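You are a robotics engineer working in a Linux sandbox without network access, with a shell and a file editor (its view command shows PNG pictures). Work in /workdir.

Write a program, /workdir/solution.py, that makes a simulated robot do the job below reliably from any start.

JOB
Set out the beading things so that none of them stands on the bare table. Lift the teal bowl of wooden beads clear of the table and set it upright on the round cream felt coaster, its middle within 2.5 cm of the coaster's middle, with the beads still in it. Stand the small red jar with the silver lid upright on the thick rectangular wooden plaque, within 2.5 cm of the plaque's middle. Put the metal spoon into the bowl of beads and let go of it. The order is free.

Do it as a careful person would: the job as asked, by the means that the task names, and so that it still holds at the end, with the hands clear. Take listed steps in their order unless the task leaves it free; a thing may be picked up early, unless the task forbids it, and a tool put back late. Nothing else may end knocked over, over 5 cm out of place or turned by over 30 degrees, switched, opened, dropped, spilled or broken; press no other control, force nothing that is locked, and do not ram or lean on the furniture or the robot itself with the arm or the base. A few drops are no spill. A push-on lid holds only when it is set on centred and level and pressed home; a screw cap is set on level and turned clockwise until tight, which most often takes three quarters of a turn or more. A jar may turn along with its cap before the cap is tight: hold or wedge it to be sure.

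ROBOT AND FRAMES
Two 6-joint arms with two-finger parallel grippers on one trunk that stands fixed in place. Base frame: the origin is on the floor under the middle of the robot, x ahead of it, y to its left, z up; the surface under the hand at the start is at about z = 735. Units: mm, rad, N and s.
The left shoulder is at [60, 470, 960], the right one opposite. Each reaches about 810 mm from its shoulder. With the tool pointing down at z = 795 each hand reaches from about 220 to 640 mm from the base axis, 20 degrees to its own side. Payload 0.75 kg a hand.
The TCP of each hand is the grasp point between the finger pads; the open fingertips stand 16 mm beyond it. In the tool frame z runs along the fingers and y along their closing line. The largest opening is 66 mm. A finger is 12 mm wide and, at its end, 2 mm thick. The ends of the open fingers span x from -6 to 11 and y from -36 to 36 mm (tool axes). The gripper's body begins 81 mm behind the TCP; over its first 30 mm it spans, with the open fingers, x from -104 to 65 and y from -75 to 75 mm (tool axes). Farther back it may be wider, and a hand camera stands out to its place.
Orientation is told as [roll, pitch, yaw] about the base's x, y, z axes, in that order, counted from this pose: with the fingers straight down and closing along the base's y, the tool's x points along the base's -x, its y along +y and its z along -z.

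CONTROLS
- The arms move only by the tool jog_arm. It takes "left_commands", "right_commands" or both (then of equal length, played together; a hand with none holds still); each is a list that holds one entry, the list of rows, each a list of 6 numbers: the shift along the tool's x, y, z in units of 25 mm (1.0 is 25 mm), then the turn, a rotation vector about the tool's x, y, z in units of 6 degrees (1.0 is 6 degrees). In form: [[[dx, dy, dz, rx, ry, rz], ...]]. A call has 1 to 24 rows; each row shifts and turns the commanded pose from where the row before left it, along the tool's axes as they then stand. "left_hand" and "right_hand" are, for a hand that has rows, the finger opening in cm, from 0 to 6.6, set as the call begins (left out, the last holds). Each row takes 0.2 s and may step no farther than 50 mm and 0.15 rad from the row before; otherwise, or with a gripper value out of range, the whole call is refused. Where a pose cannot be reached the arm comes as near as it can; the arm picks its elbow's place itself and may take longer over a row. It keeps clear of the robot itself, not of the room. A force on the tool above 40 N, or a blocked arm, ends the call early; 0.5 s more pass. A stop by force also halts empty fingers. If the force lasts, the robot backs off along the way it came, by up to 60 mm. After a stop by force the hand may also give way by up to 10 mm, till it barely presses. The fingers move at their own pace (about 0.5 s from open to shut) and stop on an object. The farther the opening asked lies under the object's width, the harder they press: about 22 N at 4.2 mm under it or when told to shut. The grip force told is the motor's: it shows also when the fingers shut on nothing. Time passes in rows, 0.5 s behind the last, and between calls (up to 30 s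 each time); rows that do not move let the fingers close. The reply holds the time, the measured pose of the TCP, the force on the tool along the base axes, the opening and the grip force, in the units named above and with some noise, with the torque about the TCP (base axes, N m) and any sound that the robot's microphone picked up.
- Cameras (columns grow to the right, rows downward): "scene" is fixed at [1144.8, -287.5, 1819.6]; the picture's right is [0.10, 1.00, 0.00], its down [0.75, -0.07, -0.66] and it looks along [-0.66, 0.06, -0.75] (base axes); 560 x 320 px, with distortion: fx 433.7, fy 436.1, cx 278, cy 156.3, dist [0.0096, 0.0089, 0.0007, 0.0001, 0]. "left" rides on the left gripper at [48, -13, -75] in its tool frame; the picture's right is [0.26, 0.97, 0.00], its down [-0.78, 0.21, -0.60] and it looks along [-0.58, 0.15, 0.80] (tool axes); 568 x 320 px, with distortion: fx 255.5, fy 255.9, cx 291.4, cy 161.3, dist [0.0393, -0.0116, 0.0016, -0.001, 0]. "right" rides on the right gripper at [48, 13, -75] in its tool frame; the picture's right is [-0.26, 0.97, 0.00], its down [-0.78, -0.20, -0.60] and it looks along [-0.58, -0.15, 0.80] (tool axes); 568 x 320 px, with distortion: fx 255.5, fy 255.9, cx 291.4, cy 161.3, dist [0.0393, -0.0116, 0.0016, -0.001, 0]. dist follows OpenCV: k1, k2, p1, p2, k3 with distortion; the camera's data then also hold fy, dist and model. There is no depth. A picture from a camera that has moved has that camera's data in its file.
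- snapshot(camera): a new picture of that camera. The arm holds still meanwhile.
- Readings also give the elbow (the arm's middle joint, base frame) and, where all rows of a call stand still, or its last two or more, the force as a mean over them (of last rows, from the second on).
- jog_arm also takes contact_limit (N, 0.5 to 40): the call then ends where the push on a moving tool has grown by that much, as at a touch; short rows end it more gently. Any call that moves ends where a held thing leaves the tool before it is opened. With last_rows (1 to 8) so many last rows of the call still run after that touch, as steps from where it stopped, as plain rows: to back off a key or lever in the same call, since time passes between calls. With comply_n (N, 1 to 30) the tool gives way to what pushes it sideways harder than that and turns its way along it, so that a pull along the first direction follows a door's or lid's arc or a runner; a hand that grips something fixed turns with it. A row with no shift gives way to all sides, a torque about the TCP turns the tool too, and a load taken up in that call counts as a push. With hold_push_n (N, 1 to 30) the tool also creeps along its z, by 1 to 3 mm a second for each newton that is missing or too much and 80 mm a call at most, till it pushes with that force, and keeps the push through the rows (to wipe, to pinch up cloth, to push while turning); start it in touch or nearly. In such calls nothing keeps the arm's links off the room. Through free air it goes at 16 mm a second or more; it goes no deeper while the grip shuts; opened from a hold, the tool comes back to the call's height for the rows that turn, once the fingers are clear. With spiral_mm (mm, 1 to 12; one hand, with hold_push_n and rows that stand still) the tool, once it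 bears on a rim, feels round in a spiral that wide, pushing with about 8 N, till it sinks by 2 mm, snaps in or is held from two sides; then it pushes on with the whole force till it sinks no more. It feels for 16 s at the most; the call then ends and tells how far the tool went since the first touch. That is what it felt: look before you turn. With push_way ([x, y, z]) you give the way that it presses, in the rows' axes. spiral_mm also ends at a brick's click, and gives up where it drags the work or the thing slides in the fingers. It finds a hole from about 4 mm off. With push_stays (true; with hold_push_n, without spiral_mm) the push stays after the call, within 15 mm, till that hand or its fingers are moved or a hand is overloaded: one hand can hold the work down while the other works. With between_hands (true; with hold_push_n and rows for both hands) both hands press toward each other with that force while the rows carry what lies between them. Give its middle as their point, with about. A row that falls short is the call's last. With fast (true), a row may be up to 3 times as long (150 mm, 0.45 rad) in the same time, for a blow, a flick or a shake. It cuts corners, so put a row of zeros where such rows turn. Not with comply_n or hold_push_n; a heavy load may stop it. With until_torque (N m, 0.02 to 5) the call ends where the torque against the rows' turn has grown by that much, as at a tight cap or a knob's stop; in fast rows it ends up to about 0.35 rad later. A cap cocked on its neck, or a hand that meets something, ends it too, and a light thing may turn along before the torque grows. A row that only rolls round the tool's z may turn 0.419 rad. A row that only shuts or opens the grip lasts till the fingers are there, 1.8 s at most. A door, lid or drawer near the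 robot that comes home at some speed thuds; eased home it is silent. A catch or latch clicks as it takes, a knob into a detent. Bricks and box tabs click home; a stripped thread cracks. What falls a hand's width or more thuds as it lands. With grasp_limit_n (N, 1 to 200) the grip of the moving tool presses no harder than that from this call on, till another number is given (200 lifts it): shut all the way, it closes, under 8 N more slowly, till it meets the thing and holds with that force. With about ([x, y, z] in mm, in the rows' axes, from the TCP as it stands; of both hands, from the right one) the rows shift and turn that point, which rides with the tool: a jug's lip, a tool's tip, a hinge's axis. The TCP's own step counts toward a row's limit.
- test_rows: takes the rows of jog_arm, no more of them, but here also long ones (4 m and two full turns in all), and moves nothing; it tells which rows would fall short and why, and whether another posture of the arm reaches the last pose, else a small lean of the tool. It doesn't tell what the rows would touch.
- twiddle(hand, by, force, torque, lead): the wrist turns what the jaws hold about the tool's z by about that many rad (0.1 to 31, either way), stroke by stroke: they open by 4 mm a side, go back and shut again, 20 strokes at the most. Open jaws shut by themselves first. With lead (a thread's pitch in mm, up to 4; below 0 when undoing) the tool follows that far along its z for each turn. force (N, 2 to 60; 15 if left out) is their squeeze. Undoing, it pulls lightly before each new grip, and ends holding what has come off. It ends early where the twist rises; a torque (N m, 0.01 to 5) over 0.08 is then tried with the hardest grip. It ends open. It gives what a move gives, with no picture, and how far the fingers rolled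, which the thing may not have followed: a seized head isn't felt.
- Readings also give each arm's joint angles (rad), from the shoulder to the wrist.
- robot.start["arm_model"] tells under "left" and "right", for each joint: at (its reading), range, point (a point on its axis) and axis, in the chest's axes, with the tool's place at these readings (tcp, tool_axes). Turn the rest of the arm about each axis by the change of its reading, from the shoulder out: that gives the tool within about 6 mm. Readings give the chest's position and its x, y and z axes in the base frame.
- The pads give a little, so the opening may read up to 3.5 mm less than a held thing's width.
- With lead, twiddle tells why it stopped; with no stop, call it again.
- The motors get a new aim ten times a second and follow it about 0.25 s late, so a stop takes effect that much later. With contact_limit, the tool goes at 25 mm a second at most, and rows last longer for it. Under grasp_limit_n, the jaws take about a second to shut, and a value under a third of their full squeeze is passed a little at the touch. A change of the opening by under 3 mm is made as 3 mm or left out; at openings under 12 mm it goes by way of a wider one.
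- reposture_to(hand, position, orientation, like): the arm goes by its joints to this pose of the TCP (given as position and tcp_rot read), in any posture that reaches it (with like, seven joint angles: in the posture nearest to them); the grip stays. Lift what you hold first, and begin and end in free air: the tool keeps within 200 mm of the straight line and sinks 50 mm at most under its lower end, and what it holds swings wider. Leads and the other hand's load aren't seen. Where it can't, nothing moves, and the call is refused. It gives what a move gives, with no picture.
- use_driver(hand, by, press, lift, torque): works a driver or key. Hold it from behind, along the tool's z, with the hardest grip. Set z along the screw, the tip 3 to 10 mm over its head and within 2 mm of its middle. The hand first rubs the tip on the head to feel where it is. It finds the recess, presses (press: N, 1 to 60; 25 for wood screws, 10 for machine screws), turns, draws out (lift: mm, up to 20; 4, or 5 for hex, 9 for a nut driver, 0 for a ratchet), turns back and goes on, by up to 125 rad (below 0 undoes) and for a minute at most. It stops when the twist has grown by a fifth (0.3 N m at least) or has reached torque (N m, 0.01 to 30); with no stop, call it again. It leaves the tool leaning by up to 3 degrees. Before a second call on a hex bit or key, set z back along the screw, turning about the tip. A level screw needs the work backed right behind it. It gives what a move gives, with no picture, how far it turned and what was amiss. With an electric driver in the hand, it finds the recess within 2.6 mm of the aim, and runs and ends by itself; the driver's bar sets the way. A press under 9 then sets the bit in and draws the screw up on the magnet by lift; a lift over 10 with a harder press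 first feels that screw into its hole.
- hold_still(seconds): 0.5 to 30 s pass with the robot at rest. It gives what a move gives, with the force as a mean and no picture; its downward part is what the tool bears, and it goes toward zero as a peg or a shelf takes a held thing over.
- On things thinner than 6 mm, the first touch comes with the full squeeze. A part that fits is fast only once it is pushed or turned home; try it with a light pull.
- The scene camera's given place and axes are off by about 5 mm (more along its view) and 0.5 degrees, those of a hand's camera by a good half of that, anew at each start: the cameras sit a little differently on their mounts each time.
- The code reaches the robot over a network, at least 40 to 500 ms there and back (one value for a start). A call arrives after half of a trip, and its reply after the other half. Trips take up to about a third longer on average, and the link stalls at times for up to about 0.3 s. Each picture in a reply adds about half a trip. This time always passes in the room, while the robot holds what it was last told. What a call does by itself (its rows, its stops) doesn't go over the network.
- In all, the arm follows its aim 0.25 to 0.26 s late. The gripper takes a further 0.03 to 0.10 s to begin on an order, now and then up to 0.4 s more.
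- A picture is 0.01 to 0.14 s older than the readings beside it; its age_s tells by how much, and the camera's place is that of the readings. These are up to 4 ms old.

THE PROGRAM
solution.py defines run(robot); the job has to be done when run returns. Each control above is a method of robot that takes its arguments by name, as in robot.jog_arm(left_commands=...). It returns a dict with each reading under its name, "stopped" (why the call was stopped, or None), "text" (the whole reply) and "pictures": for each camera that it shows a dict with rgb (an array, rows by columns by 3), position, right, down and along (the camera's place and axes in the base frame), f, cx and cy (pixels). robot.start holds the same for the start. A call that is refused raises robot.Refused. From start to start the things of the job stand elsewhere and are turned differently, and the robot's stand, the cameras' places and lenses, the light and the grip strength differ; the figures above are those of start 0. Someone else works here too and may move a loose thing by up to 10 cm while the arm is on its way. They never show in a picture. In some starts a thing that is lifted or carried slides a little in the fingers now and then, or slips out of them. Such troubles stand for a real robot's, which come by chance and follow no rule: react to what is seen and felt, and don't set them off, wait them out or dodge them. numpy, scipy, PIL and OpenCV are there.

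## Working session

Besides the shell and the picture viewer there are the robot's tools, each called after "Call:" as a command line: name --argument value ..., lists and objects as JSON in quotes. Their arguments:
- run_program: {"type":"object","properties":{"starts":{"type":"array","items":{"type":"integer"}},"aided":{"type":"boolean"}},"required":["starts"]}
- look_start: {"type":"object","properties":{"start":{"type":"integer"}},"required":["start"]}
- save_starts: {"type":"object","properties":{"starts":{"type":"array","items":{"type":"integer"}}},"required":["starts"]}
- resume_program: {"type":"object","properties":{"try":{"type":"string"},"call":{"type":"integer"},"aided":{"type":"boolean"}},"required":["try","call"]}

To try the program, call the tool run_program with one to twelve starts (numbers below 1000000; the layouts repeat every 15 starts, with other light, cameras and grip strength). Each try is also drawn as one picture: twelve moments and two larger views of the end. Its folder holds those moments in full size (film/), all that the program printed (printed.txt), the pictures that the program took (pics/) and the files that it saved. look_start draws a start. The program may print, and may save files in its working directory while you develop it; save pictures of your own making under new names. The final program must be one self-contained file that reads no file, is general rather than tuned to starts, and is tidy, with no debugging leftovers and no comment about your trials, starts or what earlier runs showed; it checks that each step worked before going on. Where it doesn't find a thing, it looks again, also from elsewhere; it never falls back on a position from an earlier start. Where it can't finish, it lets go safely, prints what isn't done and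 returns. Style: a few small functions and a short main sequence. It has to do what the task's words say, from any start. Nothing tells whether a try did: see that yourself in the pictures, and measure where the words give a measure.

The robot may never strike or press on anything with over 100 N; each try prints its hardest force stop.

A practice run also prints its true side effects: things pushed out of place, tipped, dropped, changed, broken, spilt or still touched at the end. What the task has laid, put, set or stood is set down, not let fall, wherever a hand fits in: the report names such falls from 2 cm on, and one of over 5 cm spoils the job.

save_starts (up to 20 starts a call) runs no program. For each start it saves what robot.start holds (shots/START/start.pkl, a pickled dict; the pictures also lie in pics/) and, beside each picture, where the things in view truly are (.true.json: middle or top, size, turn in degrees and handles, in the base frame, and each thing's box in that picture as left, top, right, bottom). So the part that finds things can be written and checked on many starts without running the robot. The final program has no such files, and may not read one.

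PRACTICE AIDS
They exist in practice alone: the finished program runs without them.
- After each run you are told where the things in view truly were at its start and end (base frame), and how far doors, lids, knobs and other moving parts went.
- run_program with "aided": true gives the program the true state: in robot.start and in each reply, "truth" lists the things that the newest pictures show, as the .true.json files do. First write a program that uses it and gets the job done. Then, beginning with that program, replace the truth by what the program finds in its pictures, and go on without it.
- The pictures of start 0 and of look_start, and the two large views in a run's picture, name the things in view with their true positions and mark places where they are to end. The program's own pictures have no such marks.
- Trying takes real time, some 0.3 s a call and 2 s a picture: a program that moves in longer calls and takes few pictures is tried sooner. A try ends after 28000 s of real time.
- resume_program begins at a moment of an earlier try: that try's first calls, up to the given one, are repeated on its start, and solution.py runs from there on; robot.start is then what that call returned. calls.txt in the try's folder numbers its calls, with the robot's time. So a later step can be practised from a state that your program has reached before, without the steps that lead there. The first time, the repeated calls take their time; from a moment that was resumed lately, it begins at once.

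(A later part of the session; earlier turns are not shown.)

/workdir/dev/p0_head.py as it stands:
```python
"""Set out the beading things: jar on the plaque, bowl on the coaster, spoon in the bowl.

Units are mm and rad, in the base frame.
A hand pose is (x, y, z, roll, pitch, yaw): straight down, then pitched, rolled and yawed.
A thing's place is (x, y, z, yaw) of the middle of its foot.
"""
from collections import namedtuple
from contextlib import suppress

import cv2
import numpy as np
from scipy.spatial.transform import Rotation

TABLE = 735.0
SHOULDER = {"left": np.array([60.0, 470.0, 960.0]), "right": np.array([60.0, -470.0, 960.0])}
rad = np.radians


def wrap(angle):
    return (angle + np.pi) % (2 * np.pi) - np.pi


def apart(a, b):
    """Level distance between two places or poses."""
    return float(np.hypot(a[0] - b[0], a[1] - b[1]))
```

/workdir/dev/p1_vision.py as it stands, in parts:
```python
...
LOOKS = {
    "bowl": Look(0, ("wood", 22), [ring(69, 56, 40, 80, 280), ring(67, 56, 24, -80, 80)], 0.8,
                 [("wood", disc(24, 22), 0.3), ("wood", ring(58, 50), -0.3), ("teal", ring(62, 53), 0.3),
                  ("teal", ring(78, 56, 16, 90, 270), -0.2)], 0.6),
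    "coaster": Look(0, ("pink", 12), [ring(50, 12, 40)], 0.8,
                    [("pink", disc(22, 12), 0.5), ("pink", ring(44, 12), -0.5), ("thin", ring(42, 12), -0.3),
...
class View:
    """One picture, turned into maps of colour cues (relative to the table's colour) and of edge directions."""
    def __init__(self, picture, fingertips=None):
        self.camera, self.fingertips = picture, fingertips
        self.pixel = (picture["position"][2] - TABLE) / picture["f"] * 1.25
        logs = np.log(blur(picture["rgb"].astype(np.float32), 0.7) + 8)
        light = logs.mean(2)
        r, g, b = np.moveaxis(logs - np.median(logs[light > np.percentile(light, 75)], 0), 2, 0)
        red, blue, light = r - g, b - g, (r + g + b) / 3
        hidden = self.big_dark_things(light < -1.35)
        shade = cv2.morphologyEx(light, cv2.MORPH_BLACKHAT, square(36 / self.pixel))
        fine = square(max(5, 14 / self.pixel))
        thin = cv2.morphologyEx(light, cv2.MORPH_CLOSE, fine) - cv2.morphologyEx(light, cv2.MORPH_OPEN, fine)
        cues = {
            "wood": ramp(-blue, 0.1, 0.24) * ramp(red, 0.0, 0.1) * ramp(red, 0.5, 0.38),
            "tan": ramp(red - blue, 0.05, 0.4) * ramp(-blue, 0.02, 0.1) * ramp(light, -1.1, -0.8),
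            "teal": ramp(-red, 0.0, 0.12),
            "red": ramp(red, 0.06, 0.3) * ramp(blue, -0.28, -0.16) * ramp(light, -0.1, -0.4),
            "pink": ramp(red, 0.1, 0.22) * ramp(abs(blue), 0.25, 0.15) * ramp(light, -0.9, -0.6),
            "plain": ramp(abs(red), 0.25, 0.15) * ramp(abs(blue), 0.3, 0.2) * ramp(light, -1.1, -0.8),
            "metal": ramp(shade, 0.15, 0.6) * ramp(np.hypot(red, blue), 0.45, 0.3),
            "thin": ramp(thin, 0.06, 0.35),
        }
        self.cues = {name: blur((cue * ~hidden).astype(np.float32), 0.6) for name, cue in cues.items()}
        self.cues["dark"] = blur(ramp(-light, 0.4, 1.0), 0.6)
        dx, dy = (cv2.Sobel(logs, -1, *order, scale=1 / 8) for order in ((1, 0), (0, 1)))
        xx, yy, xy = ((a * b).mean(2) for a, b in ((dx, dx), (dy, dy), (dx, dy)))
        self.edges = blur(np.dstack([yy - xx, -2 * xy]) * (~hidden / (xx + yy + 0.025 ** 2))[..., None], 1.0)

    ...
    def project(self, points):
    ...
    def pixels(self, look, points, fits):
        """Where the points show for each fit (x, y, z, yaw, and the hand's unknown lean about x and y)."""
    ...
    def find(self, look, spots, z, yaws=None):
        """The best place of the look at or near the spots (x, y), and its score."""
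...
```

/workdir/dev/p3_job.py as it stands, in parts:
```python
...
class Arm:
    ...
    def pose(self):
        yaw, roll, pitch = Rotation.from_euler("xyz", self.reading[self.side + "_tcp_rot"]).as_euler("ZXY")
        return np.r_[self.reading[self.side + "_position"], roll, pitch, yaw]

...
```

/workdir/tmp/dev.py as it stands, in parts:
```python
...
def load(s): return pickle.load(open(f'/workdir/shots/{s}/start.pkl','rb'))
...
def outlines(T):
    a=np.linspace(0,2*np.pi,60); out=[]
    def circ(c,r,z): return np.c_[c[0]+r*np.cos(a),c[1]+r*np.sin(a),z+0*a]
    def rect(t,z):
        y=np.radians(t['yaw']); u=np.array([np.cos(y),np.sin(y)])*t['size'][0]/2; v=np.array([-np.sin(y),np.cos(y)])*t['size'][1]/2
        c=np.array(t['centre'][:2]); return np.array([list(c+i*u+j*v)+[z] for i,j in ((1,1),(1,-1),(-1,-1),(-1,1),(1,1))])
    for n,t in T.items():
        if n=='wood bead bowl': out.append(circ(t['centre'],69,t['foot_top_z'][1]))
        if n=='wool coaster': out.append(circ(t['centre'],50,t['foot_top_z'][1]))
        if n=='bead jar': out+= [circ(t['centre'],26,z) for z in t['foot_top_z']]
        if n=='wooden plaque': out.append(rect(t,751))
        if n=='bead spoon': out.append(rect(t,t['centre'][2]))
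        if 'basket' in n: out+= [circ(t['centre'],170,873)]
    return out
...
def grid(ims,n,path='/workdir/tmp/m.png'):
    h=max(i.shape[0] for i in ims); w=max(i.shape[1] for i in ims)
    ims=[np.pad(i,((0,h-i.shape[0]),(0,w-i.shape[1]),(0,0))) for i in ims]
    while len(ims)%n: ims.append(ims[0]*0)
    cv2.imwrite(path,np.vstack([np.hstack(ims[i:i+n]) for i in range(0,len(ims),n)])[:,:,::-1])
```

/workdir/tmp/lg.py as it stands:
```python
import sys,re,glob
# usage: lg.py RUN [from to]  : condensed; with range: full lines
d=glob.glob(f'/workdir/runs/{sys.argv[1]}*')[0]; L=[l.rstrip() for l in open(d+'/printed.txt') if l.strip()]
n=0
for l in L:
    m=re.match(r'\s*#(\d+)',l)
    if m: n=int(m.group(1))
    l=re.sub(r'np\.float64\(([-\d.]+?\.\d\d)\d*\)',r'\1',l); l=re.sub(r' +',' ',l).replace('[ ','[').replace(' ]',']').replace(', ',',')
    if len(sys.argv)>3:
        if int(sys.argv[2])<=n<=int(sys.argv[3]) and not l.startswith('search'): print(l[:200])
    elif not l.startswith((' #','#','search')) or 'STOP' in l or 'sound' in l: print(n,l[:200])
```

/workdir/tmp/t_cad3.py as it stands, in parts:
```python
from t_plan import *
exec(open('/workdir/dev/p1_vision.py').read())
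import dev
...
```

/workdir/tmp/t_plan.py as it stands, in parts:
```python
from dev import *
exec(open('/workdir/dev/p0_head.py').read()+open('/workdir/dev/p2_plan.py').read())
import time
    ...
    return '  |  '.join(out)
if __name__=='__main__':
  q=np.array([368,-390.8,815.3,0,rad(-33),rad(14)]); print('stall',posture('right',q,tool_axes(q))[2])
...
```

```bash
cd /workdir; for s in 3 4 5; do python tmp/lg.py 011_start$s | grep -v 'out of reach' | cut -c1-150 | head -42; echo; done
```

```text
12 plan jar right 7.0 [7.73 0. 42.14] [0. -31. 0. 270. 45.] None
15 sight plaque [599.9 -11.58 736.25 0.32] 0.91 err [16.9 15.4] z 1.3 tyaw 16.0
19 sight jar [421.37 -297.04 731.09 0.1] 0.98 err [2.4 5.] z -3.9 tyaw 38.0
22 sight jar [419.02 -296.4 728.79 0.05] 0.82 err [0. 5.6] z -6.2 tyaw 38.0
25 grasp jar [419.02 -304.12 777.14 0. -0.54 -1.57] [0.58 0.62 2.66 0.01 0.01 -0.]
30  #30 r t71.0 n20 [605.7,-13.1,909.9] [-1 -36 44] F [-4.3,-3.2,0.6] w 46.4 30.0 HELD jar [41. -7. 12.] tilt 4 STOP stopped in row 20 (right hand): t
47 lower [40.1 38.4 35.3 32.5 30.7 28.2 25.6 22.6 19. 15.8 13.2 10.3 7. 3.3 3.1 2.7]
50 Trying again: stopped in row 20 (right hand): the force on the tool passed its limit at 40 N (the readings are from after the stop); the commanded 
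53 plan jar right 7.0 [7.73 0. 42.14] [0. -31. 0. 270. 45.] None
56 sight plaque [596.9 -17.51 740.59 0.35] 0.91 err [13.9 9.5] z 5.6 tyaw 16.0
60 sight jar [424.17 -293.7 731. -0.03] 0.98 err [2.2 5.3] z -4.0 tyaw 40.0
63 sight jar [421.83 -293.25 728.85 0.13] 0.84 err [-0.2 5.7] z -6.2 tyaw 40.0
68 grasp jar [421.83 -300.98 777.14 0. -0.54 -1.57] [0.87 -0.02 2.96 0.01 0. -0.01]
73  #73 r t158.1 n18 [605.1,-13.1,886.8] [-1 -35 45] F [-9.7,-6.4,1.2] w 45.6 30.0 HELD jar [48. -6. 17.] tilt 6 STOP stopped in row 18 (right hand): 
74  #74 r t159.5 n18 [594.8,-25.7,845.0] [1 -31 42] F [-24.2,-20.2,-1.4] w 45.6 29.5 HELD jar [20. -8. 2.] tilt 6 STOP stopped in row 3 (right hand): 
89 lower [67.9 64.7 62.4 57.6 56.8 53.8 50.7 43.7 43.5 39.1 36.5 36.5 32.5 33. 31.2 29.8]
93 Trying again: stopped in row 18 (right hand): the force on the tool passed its limit at 40 N (the readings are from after the stop); the commanded 
95 plan jar right 11.5 [7.73 0. 42.14] [0. -31. 0. 45. 30.] None
98 sight plaque [616.38 0.7 737.43 0.33] 0.65 err [33.4 27.7] z 2.4 tyaw 16.0
103 sight jar [586.62 -31.24 756.19 -0.14] 0.92 err [3.6 11.8] z 5.2 tyaw 178.0
107 sight jar [585.01 -32.17 757.22 -0.14] 0.93 err [2. 10.8] z 6.2 tyaw 178.0
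110 grasp jar [590.47 -26.71 793.14 -0. -0.54 0.79] [0.33 0.81 -0.24 0. 0. 0.]
120  #120 r t237.3 n24 [589.3,-27.4,811.5] [0 -29 31] F [5.6,3.8,-6.8] w 45.2 29.5 HELD jar [1. -8. -17.] tilt 4 STOP stopped in row 3 (right hand): t
131 lower [18.4 26.3 24.8 23.2 19.8 14.9 16.3 13.9 7.5 -0.8 4.2 2.4]
135 Trying again: the hand did not arrive
137 plan bowl right 0.5 [0. -64. 43.] [16. 0. 0. 15. 15.] None
140 sight coaster [312.74 -194.27 736.94 -0.05] 0.65 err [0.7 -9.3] z 1.9 tyaw -180.0
143 sight bowl [340.9 57.84 735.81 -0.08] 0.7 err [0.9 7.8] z 0.8 tyaw -146.0
145 sight bowl [337.4 54.77 736.43 -0.05] 0.66 err [-2.6 4.8] z 1.4 tyaw -146.0
148 grasp bowl [353.96 -7.05 778. 0.28 0. 0.26] [0.34 0.55 -0.6 0. 0. -0.]
176 lower [41.4 41.2 41. 40.2 35. 32.7 30.4 28.1 25.9 23.4 19.8 17.2 14.1 10.4 7.8 5.3 1.9 -1.6 -3.5 -4.7 -6.8 -7.5 -8.2]
176 put bowl [329.3 -256.09 790. 0.28 0. 0.26] [2.4 0.49 -8.2 0. -0.01 0.01]
180 sight bowl [310.27 -199.02 745.84 -0.27] 0.7 err [-0.7 -3.] z -1.2 tyaw -140.0
182 plan spoon left 12.9 [13.26 0. 14.26] [0. 27. 0. 149.02 120.] None
187 sight bowl [325.57 -183.34 747.92 0.08] 0.78 err [14.6 12.7] z 0.9 tyaw -140.0
190 Trying again: something has been moved
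193 plan bowl right 0.7 [0. 64. 43.] [-16. 0. 0. 30. 30.] None
197 sight coaster None 0.0
197 Trying again: the coaster is not where it should be
200 plan bowl right 0.7 [0. 64. 43.] [-16. 0. 0. 30. 30.] None
204 sight coaster None 0.0
204 Trying again: the coaster is not where it should be

6 plan jar right 1.0 [4.39 0. 40.66] [0. -17. 0. 345. 15.] None
9 sight plaque [588.6 -215.52 733.33 1.39] 1.08 err [1.6 0.5] z -1.7 tyaw -100.0
12 sight jar [392.81 -343.43 731.44 0.02] 1.08 err [5.8 -0.4] z -3.6 tyaw 24.0
15 sight jar [390.21 -343.85 730.57 0.15] 1.05 err [3.2 -0.8] z -4.4 tyaw 24.0
17 grasp jar [394.45 -344.98 775.66 0. -0.3 -0.26] [-1.35 -1.02 0.94 -0.01 -0. 0.]
38 lower [40.1 37.7 34.1 32. 26.7 24.9 20.4 16.9 14.8 13.3 10.5 7.8 4. 1.8 1.8 1.7]
38 put jar [592.83 -214.39 791.66 0. -0.3 0.26] [1.77 -0.31 1.74 -0. -0. 0.01]
43 sight jar [593.69 -217.08 747.94 -0.16] 0.9 err [7.7 0.9] z -3.1 tyaw 54.0
45 plan bowl right 0.6 [0. -64. 43.] [16. 0. 0. 45. 0.] None
48 sight coaster [307.66 -220.34 736.08 0.07] 0.74 err [2.7 0.7] z 1.1 tyaw -180.0
51 sight bowl [302.47 -50.37 734.54 -0.05] 0.74 err [4.5 2.6] z -0.5 tyaw 6.0
53 sight bowl [302.95 -50.48 733.96 0.05] 0.65 err [5. 2.5] z -1.0 tyaw 6.0
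55 grasp bowl [348.21 -95.73 778. 0.28 0. 0.79] [0.09 -0.57 0.7 0. 0. 0.]
81 lower [39. 38.9 38.6 38.2 35.9 32.2 28.1 25.4 22.9 20.4 18.7 16. 12.4 9.9 6.2 2.7 0. -2.6 -3.9 -5. -5.5]
81 put bowl [307.66 -284.34 790. 0.28 0. 0.] [0.94 1.24 -5.5 0.01 -0.01 0.01]
85 sight bowl [306.33 -220.25 746.2 -0.04] 0.68 err [2.3 -0.3] z -0.8 tyaw -39.0
87 plan spoon left 15.9 [13.26 -1.98 14.12] [8. 27. 0. 227.51 120.] None
92 sight bowl [303.34 -217.33 743.17 -0.07] 0.83 err [-0.7 2.7] z -3.8 tyaw -39.0
96 sight spoon [557.5 136.94 735.83 3.94] 1.33 err [-2.5 2.9] z 0.8 tyaw -131.0
98 sight spoon [557.97 133.26 731.18 3.94] 1.35 err [-2. -0.7] z -3.8 tyaw -131.0
109 lower [22.6 19.7 19.2 15. 14.5 13.3 10.2 6.9 6.4 6.2]
111 grasp spoon [547.3 125.13 749.12 0.14 0.47 -2.34] [-0.7 -0.03 4.68 -0. 0.01 -0.]
134 lower [37.5 33.9 30.6 30.7 30.9 23.2 23.7 19.8 16.6 13.4 11.2 10.5 7.6 2.7 -1.2 -1.9 -4.]
134 put spoon [308.76 -222.76 793.12 0.13 0.86 2.04] [0.54 -1.24 -4.02 -0. 0. -0.01]
139 sight handle [302.32 -175.1 742.95 2.08] 0.77
142 plan bowl right 1309.8 [0. -64. 43.] [16. 24. 0. 15. 0.] [300. -350. 735. 0.]
143 plan bowl right 1309.8 [0. -64. 43.] [16. 24. 0. 15. 0.] [300. -350. 735. 0.]
144 plan bowl right 1309.8 [0. -64. 43.] [16. 24. 0. 15. 0.] [300. -350. 735. 0.]
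145 plan bowl right 1309.8 [0. -64. 43.] [16. 24. 0. 15. 0.] [300. -350. 735. 0.]
146 plan bowl right 1309.8 [0. -64. 43.] [16. 24. 0. 15. 0.] [300. -350. 735. 0.]
147 plan bowl right 1309.8 [0. -64. 43.] [16. 24. 0. 15. 0.] [300. -350. 735. 0.]
148 plan bowl right 1309.8 [0. -64. 43.] [16. 24. 0. 15. 0.] [300. -350. 735. 0.]
149 plan bowl right 1309.8 [0. -64. 43.] [16. 24. 0. 15. 0.] [300. -350. 735. 0.]
150 plan bowl right 1309.8 [0. -64. 43.] [16. 24. 0. 15. 0.] [300. -350. 735. 0.]
150 Not done: ['bowl']

6 plan jar right 1.7 [0. 0. 40.] [0. 0. 0. 240. 0.] None
9 sight plaque [532.88 -284.68 729.46 0.21] 1.02 err [-4.1 -3.7] z -5.5 tyaw 17.0
13 sight jar [262.46 -412.1 731.29 0.05] 0.84 err [-15.5 2.9] z -3.7 tyaw 141.0
16 sight jar [268.32 -416.25 731.34 0.02] 0.86 err [-9.7 -1.3] z -3.7 tyaw 141.0
18 grasp jar [268.32 -416.25 775. 0. 0. -2.09] [0.88 1.05 1.5 0. -0. -0.]
40 lower [38.9 35.8 33.6 32.3 30.6 27.8 24.6 20.5 19.6 16.3 12.4 10.2 7.4 4.3 3.7 3.4]
40 put jar [532.88 -284.68 791. 0. 0. 0.] [0.22 0.68 3.4 0. -0. 0.]
45 sight jar [538.32 -286.6 745.74 0.03] 0.71 err [3.3 -4.6] z -5.3 tyaw -101.0
47 plan bowl right 0.4 [0. -64. 43.] [16. 0. 0. 45. 345.] None
50 sight coaster [399.27 -355.83 737.03 0.06] 0.72 err [4.3 -4.8] z 2.0 tyaw 103.0
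53 sight bowl [292.5 -40.27 737.23 0.03] 0.52 err [7.5 -2.3] z 2.2 tyaw 135.0
55 sight bowl [294.49 -30.4 734.44 -0.35] 0.55 err [9.5 7.6] z -0.6 tyaw 135.0
57 grasp bowl [339.75 -75.66 778. 0.28 0. 0.79] [-1.65 0.16 0. -0.01 0.01 -0.]
83 lower [38. 36.7 36.2 36.4 35.5 31.6 29.1 27.2 23.5 20.6 18. 15.2 13.1 10. 6.9 4.2 1.5 -0.2 -1.5 -1.6]
83 put bowl [382.7 -417.65 790. 0.28 -0. -0.26] [2.3 -0.85 -1.6 0.01 -0.01 -0.]
87 sight bowl [400.46 -359.03 750.38 0.05] 0.71 err [11.5 -4.] z 3.4 tyaw 69.0
89 plan spoon right 12.0 [13.26 -3.93 13.7] [16. 27. 0. 275.32 270.] None
94 sight bowl [406.54 -364.83 753.08 0.25] 0.7 err [18.5 -9.8] z 12.1 tyaw 69.0
98 sight spoon [525.27 24.96 733.29 4.75] 1.47 err [-1.7 -5.] z -1.7 tyaw -85.0
100 sight spoon [528.08 22.7 731.07 4.75] 1.46 err [1.1 -7.3] z -3.9 tyaw -85.0
110 lower [25. 21.7 17.9 16.3 13.9 10.5 10.7 9.3 9.4]
112 grasp spoon [524.65 9.3 748.7 0.28 0.47 -1.53] [1.85 1.2 6.4 0.01 0.01 0.]
132 lower [39.8 36.8 33.2 29.2 26.9 23.4 20.6 16.9 13.6 11.6 10.1 8.8 8.2 7.2]
132 put spoon [402.61 -357.27 792.74 0.26 0.87 -1.68] [2.99 1.77 7.16 0.01 0.01 -0.01]
136 sight handle [390.92 -392.96 741.34 4.75] 0.82
139 plan bowl right 1288.0 [0. 64. 43.] [-16. -24. 0. 330. 15.] [350. -200. 735. 0.]
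140 plan bowl right 1288.0 [0. 64. 43.] [-16. -24. 0. 330. 15.] [350. -200. 735. 0.]
141 plan bowl right 1288.0 [0. 64. 43.] [-16. -24. 0. 330. 15.] [350. -200. 735. 0.]
142 plan bowl right 1288.0 [0. 64. 43.] [-16. -24. 0. 330. 15.] [350. -200. 735. 0.]
143 plan bowl right 1288.0 [0. 64. 43.] [-16. -24. 0. 330. 15.] [350. -200. 735. 0.]
144 plan bowl right 1288.0 [0. 64. 43.] [-16. -24. 0. 330. 15.] [350. -200. 735. 0.]
145 plan bowl right 1288.0 [0. 64. 43.] [-16. -24. 0. 330. 15.] [350. -200. 735. 0.]
146 plan bowl right 1288.0 [0. 64. 43.] [-16. -24. 0. 330. 15.] [350. -200. 735. 0.]
147 plan bowl right 1288.0 [0. 64. 43.] [-16. -24. 0. 330. 15.] [350. -200. 735. 0.]
147 Not done: ['bowl']
```

```bash
cd /workdir; python tmp/lg.py 011_start3 12 15 | cut -c1-130; python tmp/lg.py 011_start3 28 32 | cut -c1-130;  python tmp/lg.py 011_start3 183 190 | cut -c1-170; echo; python tmp/lg.py 011_start4 116 137 | grep -v '^[a-z]' | awk 'NR<4 || NR%3==0' | cut -c1-170; echo;  python tmp/lg.py 011_start4 81 85 | cut -c1-130;  python tmp/lg.py 011_start5 83 88 | cut -c1-130; grep 'snap scene' runs/011_start5/printed.txt | cut -c1-170 | head -9 | tail -5
```

```text
#12 snap left
plan jar right 7.0 [7.73 0. 42.14] [0. -31. 0. 270. 45.] None
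 #13 r t29.6 n4 [329.3,-448.4,1068.9] [0 -25 0] F [7.6,1.1,1.2] w 66.0 0.1
 #14 r t34.5 n19 [554.0,-67.6,842.6] [-1 -31 45] F [-18.7,-15.5,1.4] w 66.0 0.0
#15 snap right
sight plaque [599.9 -11.58 736.25 0.32] 0.91 err [16.9 15.4] z 1.3 tyaw 16.0
 #28 r t60.3 n1 [419.5,-303.4,834.1] [0 -30 -90] F [3.3,2.2,-7.7] w 46.4 30.3 HELD jar [8. 0. 9.] tilt 1
 #29 r t65.2 n20 [421.7,-222.3,847.7] [3 -19 -4] F [-12.6,-7.5,2.4] w 46.4 29.9 HELD jar [16. -12. 9.] tilt 17
 #30 r t71.0 n20 [605.7,-13.1,909.9] [-1 -36 44] F [-4.3,-3.2,0.6] w 46.4 30.0 HELD jar [41. -7. 12.] tilt 4 STOP stopped in row 2
 #31 r t75.6 n18 [456.2,-207.9,859.6] [4 -19 -12] F [13.9,11.1,-6.6] w 46.4 30.7 HELD jar [15. -11. 9.] tilt 17
 #32 r t80.2 n18 [420.8,-300.6,817.2] [2 -29 -90] F [-13.5,-8.5,2.1] w 46.4 29.7 HELD jar [8. 1. 9.] tilt 2
 #183 l t337.5 n4 [328.1,445.6,1071.8] [1 -25 -41] F [-0.1,-0.7,-0.3] w 66.0 0.0
 #184 l t343.3 n24 [477.5,150.2,1086.8] [33 5 -136] F [-14.1,10.7,-6.4] w 66.0 0.1
 #185 l t349.0 n24 [298.0,-167.7,819.3] [-1 48 119] F [-3.6,19.4,5.7] w 66.0 0.0
 #186 l t350.3 n2 [295.4,-174.1,824.5] [0 49 120] F [-1.6,8.7,3.8] w 66.0 0.1
#187 snap left
sight bowl [325.57 -183.34 747.92 0.08] 0.78 err [14.6 12.7] z 0.9 tyaw -140.0
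 #188 l t355.3 n16 [530.9,124.3,832.4] [1 26 149] F [17.2,-12.0,-7.2] w 66.0 0.1
 #189 l t356.6 n2 [534.7,130.5,846.8] [0 27 149] F [16.7,-12.2,-5.8] w 66.0 0.0
#190 snap scene {'bowl': (341,-155,775,0),'coaster': (331,-160,741,0),'jar': (585,-42,784,0),'plaque': (583,-27,743,0),'spoon': (530,110,742,0)}
Trying again: something has been moved

 #116 l t173.8 n16 [317.2,-220.4,855.3] [9 50 125] F [-10.6,30.1,2.7] w 4.5 29.5 HELD spoon [10. -5. 12.] tilt 30
 #117 l t175.2 n3 [307.0,-222.9,830.6] [11 49 125] F [-9.8,28.9,5.9] w 4.5 28.9 HELD spoon [11. -5. 12.] tilt 29
#118 snap scene {'bowl': (304,-220,775,0),'coaster': (306,-220,741,0),'jar': (586,-218,784,0),'plaque': (587,-216,743,0),'spoon': (319,-235,830,29)}
 #121 l t178.2 n1 [307.5,-225.0,823.8] [12 49 126] F [4.1,-12.0,2.6] w 4.5 29.1 HELD spoon [11. -5. 12.] tilt 30
 #124 l t181.0 n1 [308.9,-223.9,816.8] [11 49 125] F [0.3,-1.4,4.4] w 4.5 29.2 HELD spoon [11. -5. 12.] tilt 30
 #127 l t183.5 n1 [309.1,-223.1,806.5] [11 49 125] F [-3.8,11.5,4.4] w 4.5 28.5 HELD spoon [11. -5. 12.] tilt 29
 #130 l t186.1 n1 [310.4,-222.9,800.7] [12 49 126] F [0.5,-1.9,5.9] w 4.5 29.0 HELD spoon [12. -6. 12.] tilt 30
 #133 l t188.7 n1 [308.5,-222.1,791.2] [11 49 125] F [-9.2,26.4,9.1] w 4.5 29.5 HELD spoon [11. -6. 12.] tilt 29
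 #136 l t193.2 n7 [292.9,-172.4,814.9] [11 47 125] F [8.5,-26.2,-8.8] w 29.6 0.1

 #81 r t110.7 n1 [308.6,-283.1,784.5] [17 0 0] F [-7.1,-10.5,25.8] w 4.9 29.2 HELD bowl [4. 57. 30.] tilt 2
lower [39. 38.9 38.6 38.2 35.9 32.2 28.1 25.4 22.9 20.4 18.7 16. 12.4 9.9 6.2 2.7 0. -2.6 -3.9 -5. -5.5]
put bowl [307.66 -284.34 790. 0.28 0. 0.] [0.94 1.24 -5.5 0.01 -0.01 0.01]
 #82 r t113.3 n4 [309.5,-283.4,785.9] [17 -1 1] F [-0.7,-2.3,1.2] w 50.3 0.1
 #83 r t115.8 n9 [260.2,-307.3,855.5] [16 1 0] F [9.7,6.6,-6.2] w 50.3 0.2
 #84 r t117.5 n4 [260.0,-308.6,856.2] [15 1 0] F [9.9,4.7,-5.6] w 66.0 0.0
#85 snap right
sight bowl [306.33 -220.25 746.2 -0.04] 0.68 err [2.3 -0.3] z -0.8 tyaw -39.0
 #83 r t120.3 n1 [385.0,-418.5,788.4] [16 -1 -15] F [-6.0,-3.5,20.7] w 4.0 33.1 HELD bowl [13. 55. 34.] tilt 0
lower [38. 36.7 36.2 36.4 35.5 31.6 29.1 27.2 23.5 20.6 18. 15.2 13.1 10. 6.9 4.2 1.5 -0.2 -1.5 -1.6]
put bowl [382.7 -417.65 790. 0.28 -0. -0.26] [2.3 -0.85 -1.6 0.01 -0.01 -0.]
 #84 r t122.1 n4 [381.1,-417.7,781.1] [16 1 -15] F [-3.0,-0.3,4.5] w 50.4 0.0
 #85 r t124.6 n9 [330.1,-425.4,857.8] [16 1 -15] F [12.3,1.5,-5.8] w 50.4 0.0
 #86 r t126.2 n4 [329.5,-426.3,857.9] [15 1 -15] F [9.7,1.3,-4.8] w 66.0 0.1
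#87 snap right
sight bowl [400.46 -359.03 750.38 0.05] 0.71 err [11.5 -4.] z 3.4 tyaw 69.0
 #88 r t130.5 n16 [327.5,-448.8,1065.8] [0 -24 -1] F [2.4,-1.1,-8.2] w 66.0 0.1
#52 snap scene {'bowl': (285, -38, 763, 0), 'coaster': (395, -351, 741, 0), 'jar': (535, -282, 784, 0), 'plaque': (537, -281, 743, 0), 'spoon': (527, 30, 742, 0)}
#64 snap scene {'bowl': (390, -357, 803, 8), 'coaster': (395, -351, 741, 0), 'jar': (535, -282, 784, 0), 'plaque': (537, -281, 743, 0), 'spoon': (527, 30, 742, 0)}
#89 snap scene {'bowl': (389, -355, 775, 0), 'coaster': (395, -351, 741, 0), 'jar': (535, -282, 784, 0), 'plaque': (537, -281, 743, 0), 'spoon': (527, 30, 742, 0)}
#97 snap scene {'bowl': (389, -355, 775, 0), 'coaster': (395, -351, 741, 0), 'jar': (535, -282, 784, 0), 'plaque': (537, -281, 743, 0), 'spoon': (527, 30, 742, 0)}
#119 snap scene {'bowl': (389, -355, 775, 0), 'coaster': (395, -351, 741, 0), 'jar': (535, -282, 784, 0), 'plaque': (537, -281, 743, 0), 'spoon': (385, -336, 815, 27)}
```

```bash
cd /workdir/tmp; cat > pv.py <<'E'
import sys,glob,json,os
from dev import *
def pics(run):
    d=glob.glob(f'/workdir/runs/{run}')[0]; M=json.load(open(d+'/pics.json')); F=[f for f in sorted(glob.glob(d+'/pics/*.png')) if not os.path.basename(f).startswith('000')]
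    out={}
    for m,f in zip(M,F):
        assert m['camera'] in f
        c={k:(np.array(v) if isinstance(v,list) else v) for k,v in json.load(open(f[:-4]+'.json')).items()}; m['pic']=c; m['file']=f; out[m['n']]=m
    return out
def rgb(m): m['pic']['rgb']=np.ascontiguousarray(cv2.imread(m['file'])[:,:,::-1]); return m['pic']
if __name__=='__main__':
    ims=[]; k=float(sys.argv[1])
    for a in sys.argv[2:]:
        r,ns=a.split(':'); P=pics(r)
        for n in ns.split(','):
            im=cv2.resize(rgb(P[int(n)])['rgb'],None,fx=k,fy=k,interpolation=cv2.INTER_AREA); cv2.putText(im,f'{r} {n}',(3,14),0,.5,(255,255,0),1); ims.append(im)
    grid(ims,int(1420//ims[0].shape[1]))
E
python pv.py .6 011_start3:15,56,98,140,187 011_start4:92,139 011_start5:13,50,53,55,87,94,136 011_start10:204 011_start4:85
```

```text
(no output)
```

View /workdir/tmp/m.png

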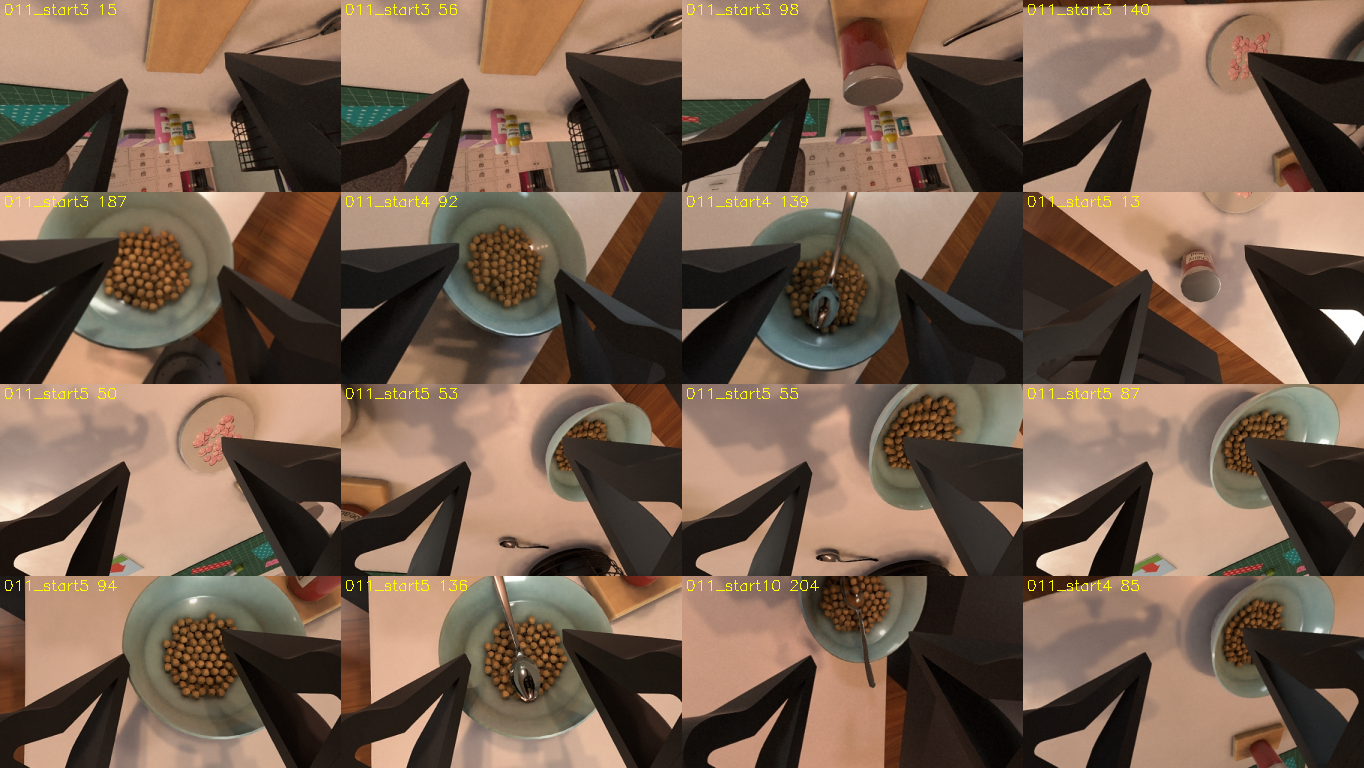

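```bash
cd /workdir/tmp; cat > t_h.py <<'E'
from pv import *
import dev
exec(open('/workdir/dev/p0_head.py').read()+open('/workdir/dev/p1_vision.py').read()+open('/workdir/dev/p2_plan.py').read())
def tips(m):
    s=m['camera']; r=m['reading']; R=Rotation.from_euler('xyz',r[s+'_tcp_rot']).as_matrix()*[-1,1,-1]
    return np.array(r[s+'_position'])+16*R[:,2]
def view(m): return View(rgb(m),None if m['camera']=='scene' else tips(m))
def tplace(m,n):
    t=m['truth'][n]; return np.array([*t['centre'][:2],t.get('foot_top_z',[735])[0],rad(t.get('yaw',0))],float)
def zoom(v,p,half,size=230,pts=None):
    u=v.project(np.array([p[0],p[1],p[2]+30.])); pic=v.camera
    h=max(12,int(half/np.linalg.norm(pic['position']-p[:3])*pic['f'])); k=size/(2*h)
    im=cv2.resize(cv2.getRectSubPix(pic['rgb'],(2*h,2*h),(float(u[0]),float(u[1]))),(size,size),interpolation=cv2.INTER_CUBIC)
    if pts is not None:
        for q in pts: cv2.circle(im,(int((q[0]-u[0]+h)*k),int((q[1]-u[1]+h)*k)),1,(255,255,0),-1)
    return im
if __name__=='__main__':
    ims=[]
    for r in ['009_start0','009_start1','009_start2','011_start3','011_start4','011_start5','011_start7','011_start10','011_start14']:
        m=[m for m in pics(r).values() if m['camera']=='scene'][-1]; v=view(m); p=tplace(m,'bowl')
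        f,sc=v.find(LOOKS['bowl'],grid(p,32,32,4),p[2])
        ims+=[zoom(v,f,110),zoom(v,f,110,pts=np.vstack([v.pixels(LOOKS['bowl'],o,np.r_[f,0,0][None])[0] for o in LOOKS['bowl'].outlines]))]
        cv2.putText(ims[-1],f'{r[4:]} {sc:.2f}',(3,14),0,.5,(255,255,0),1)
    dev.grid(ims,6)
E
python t_h.py
```

```text
(no output)
```

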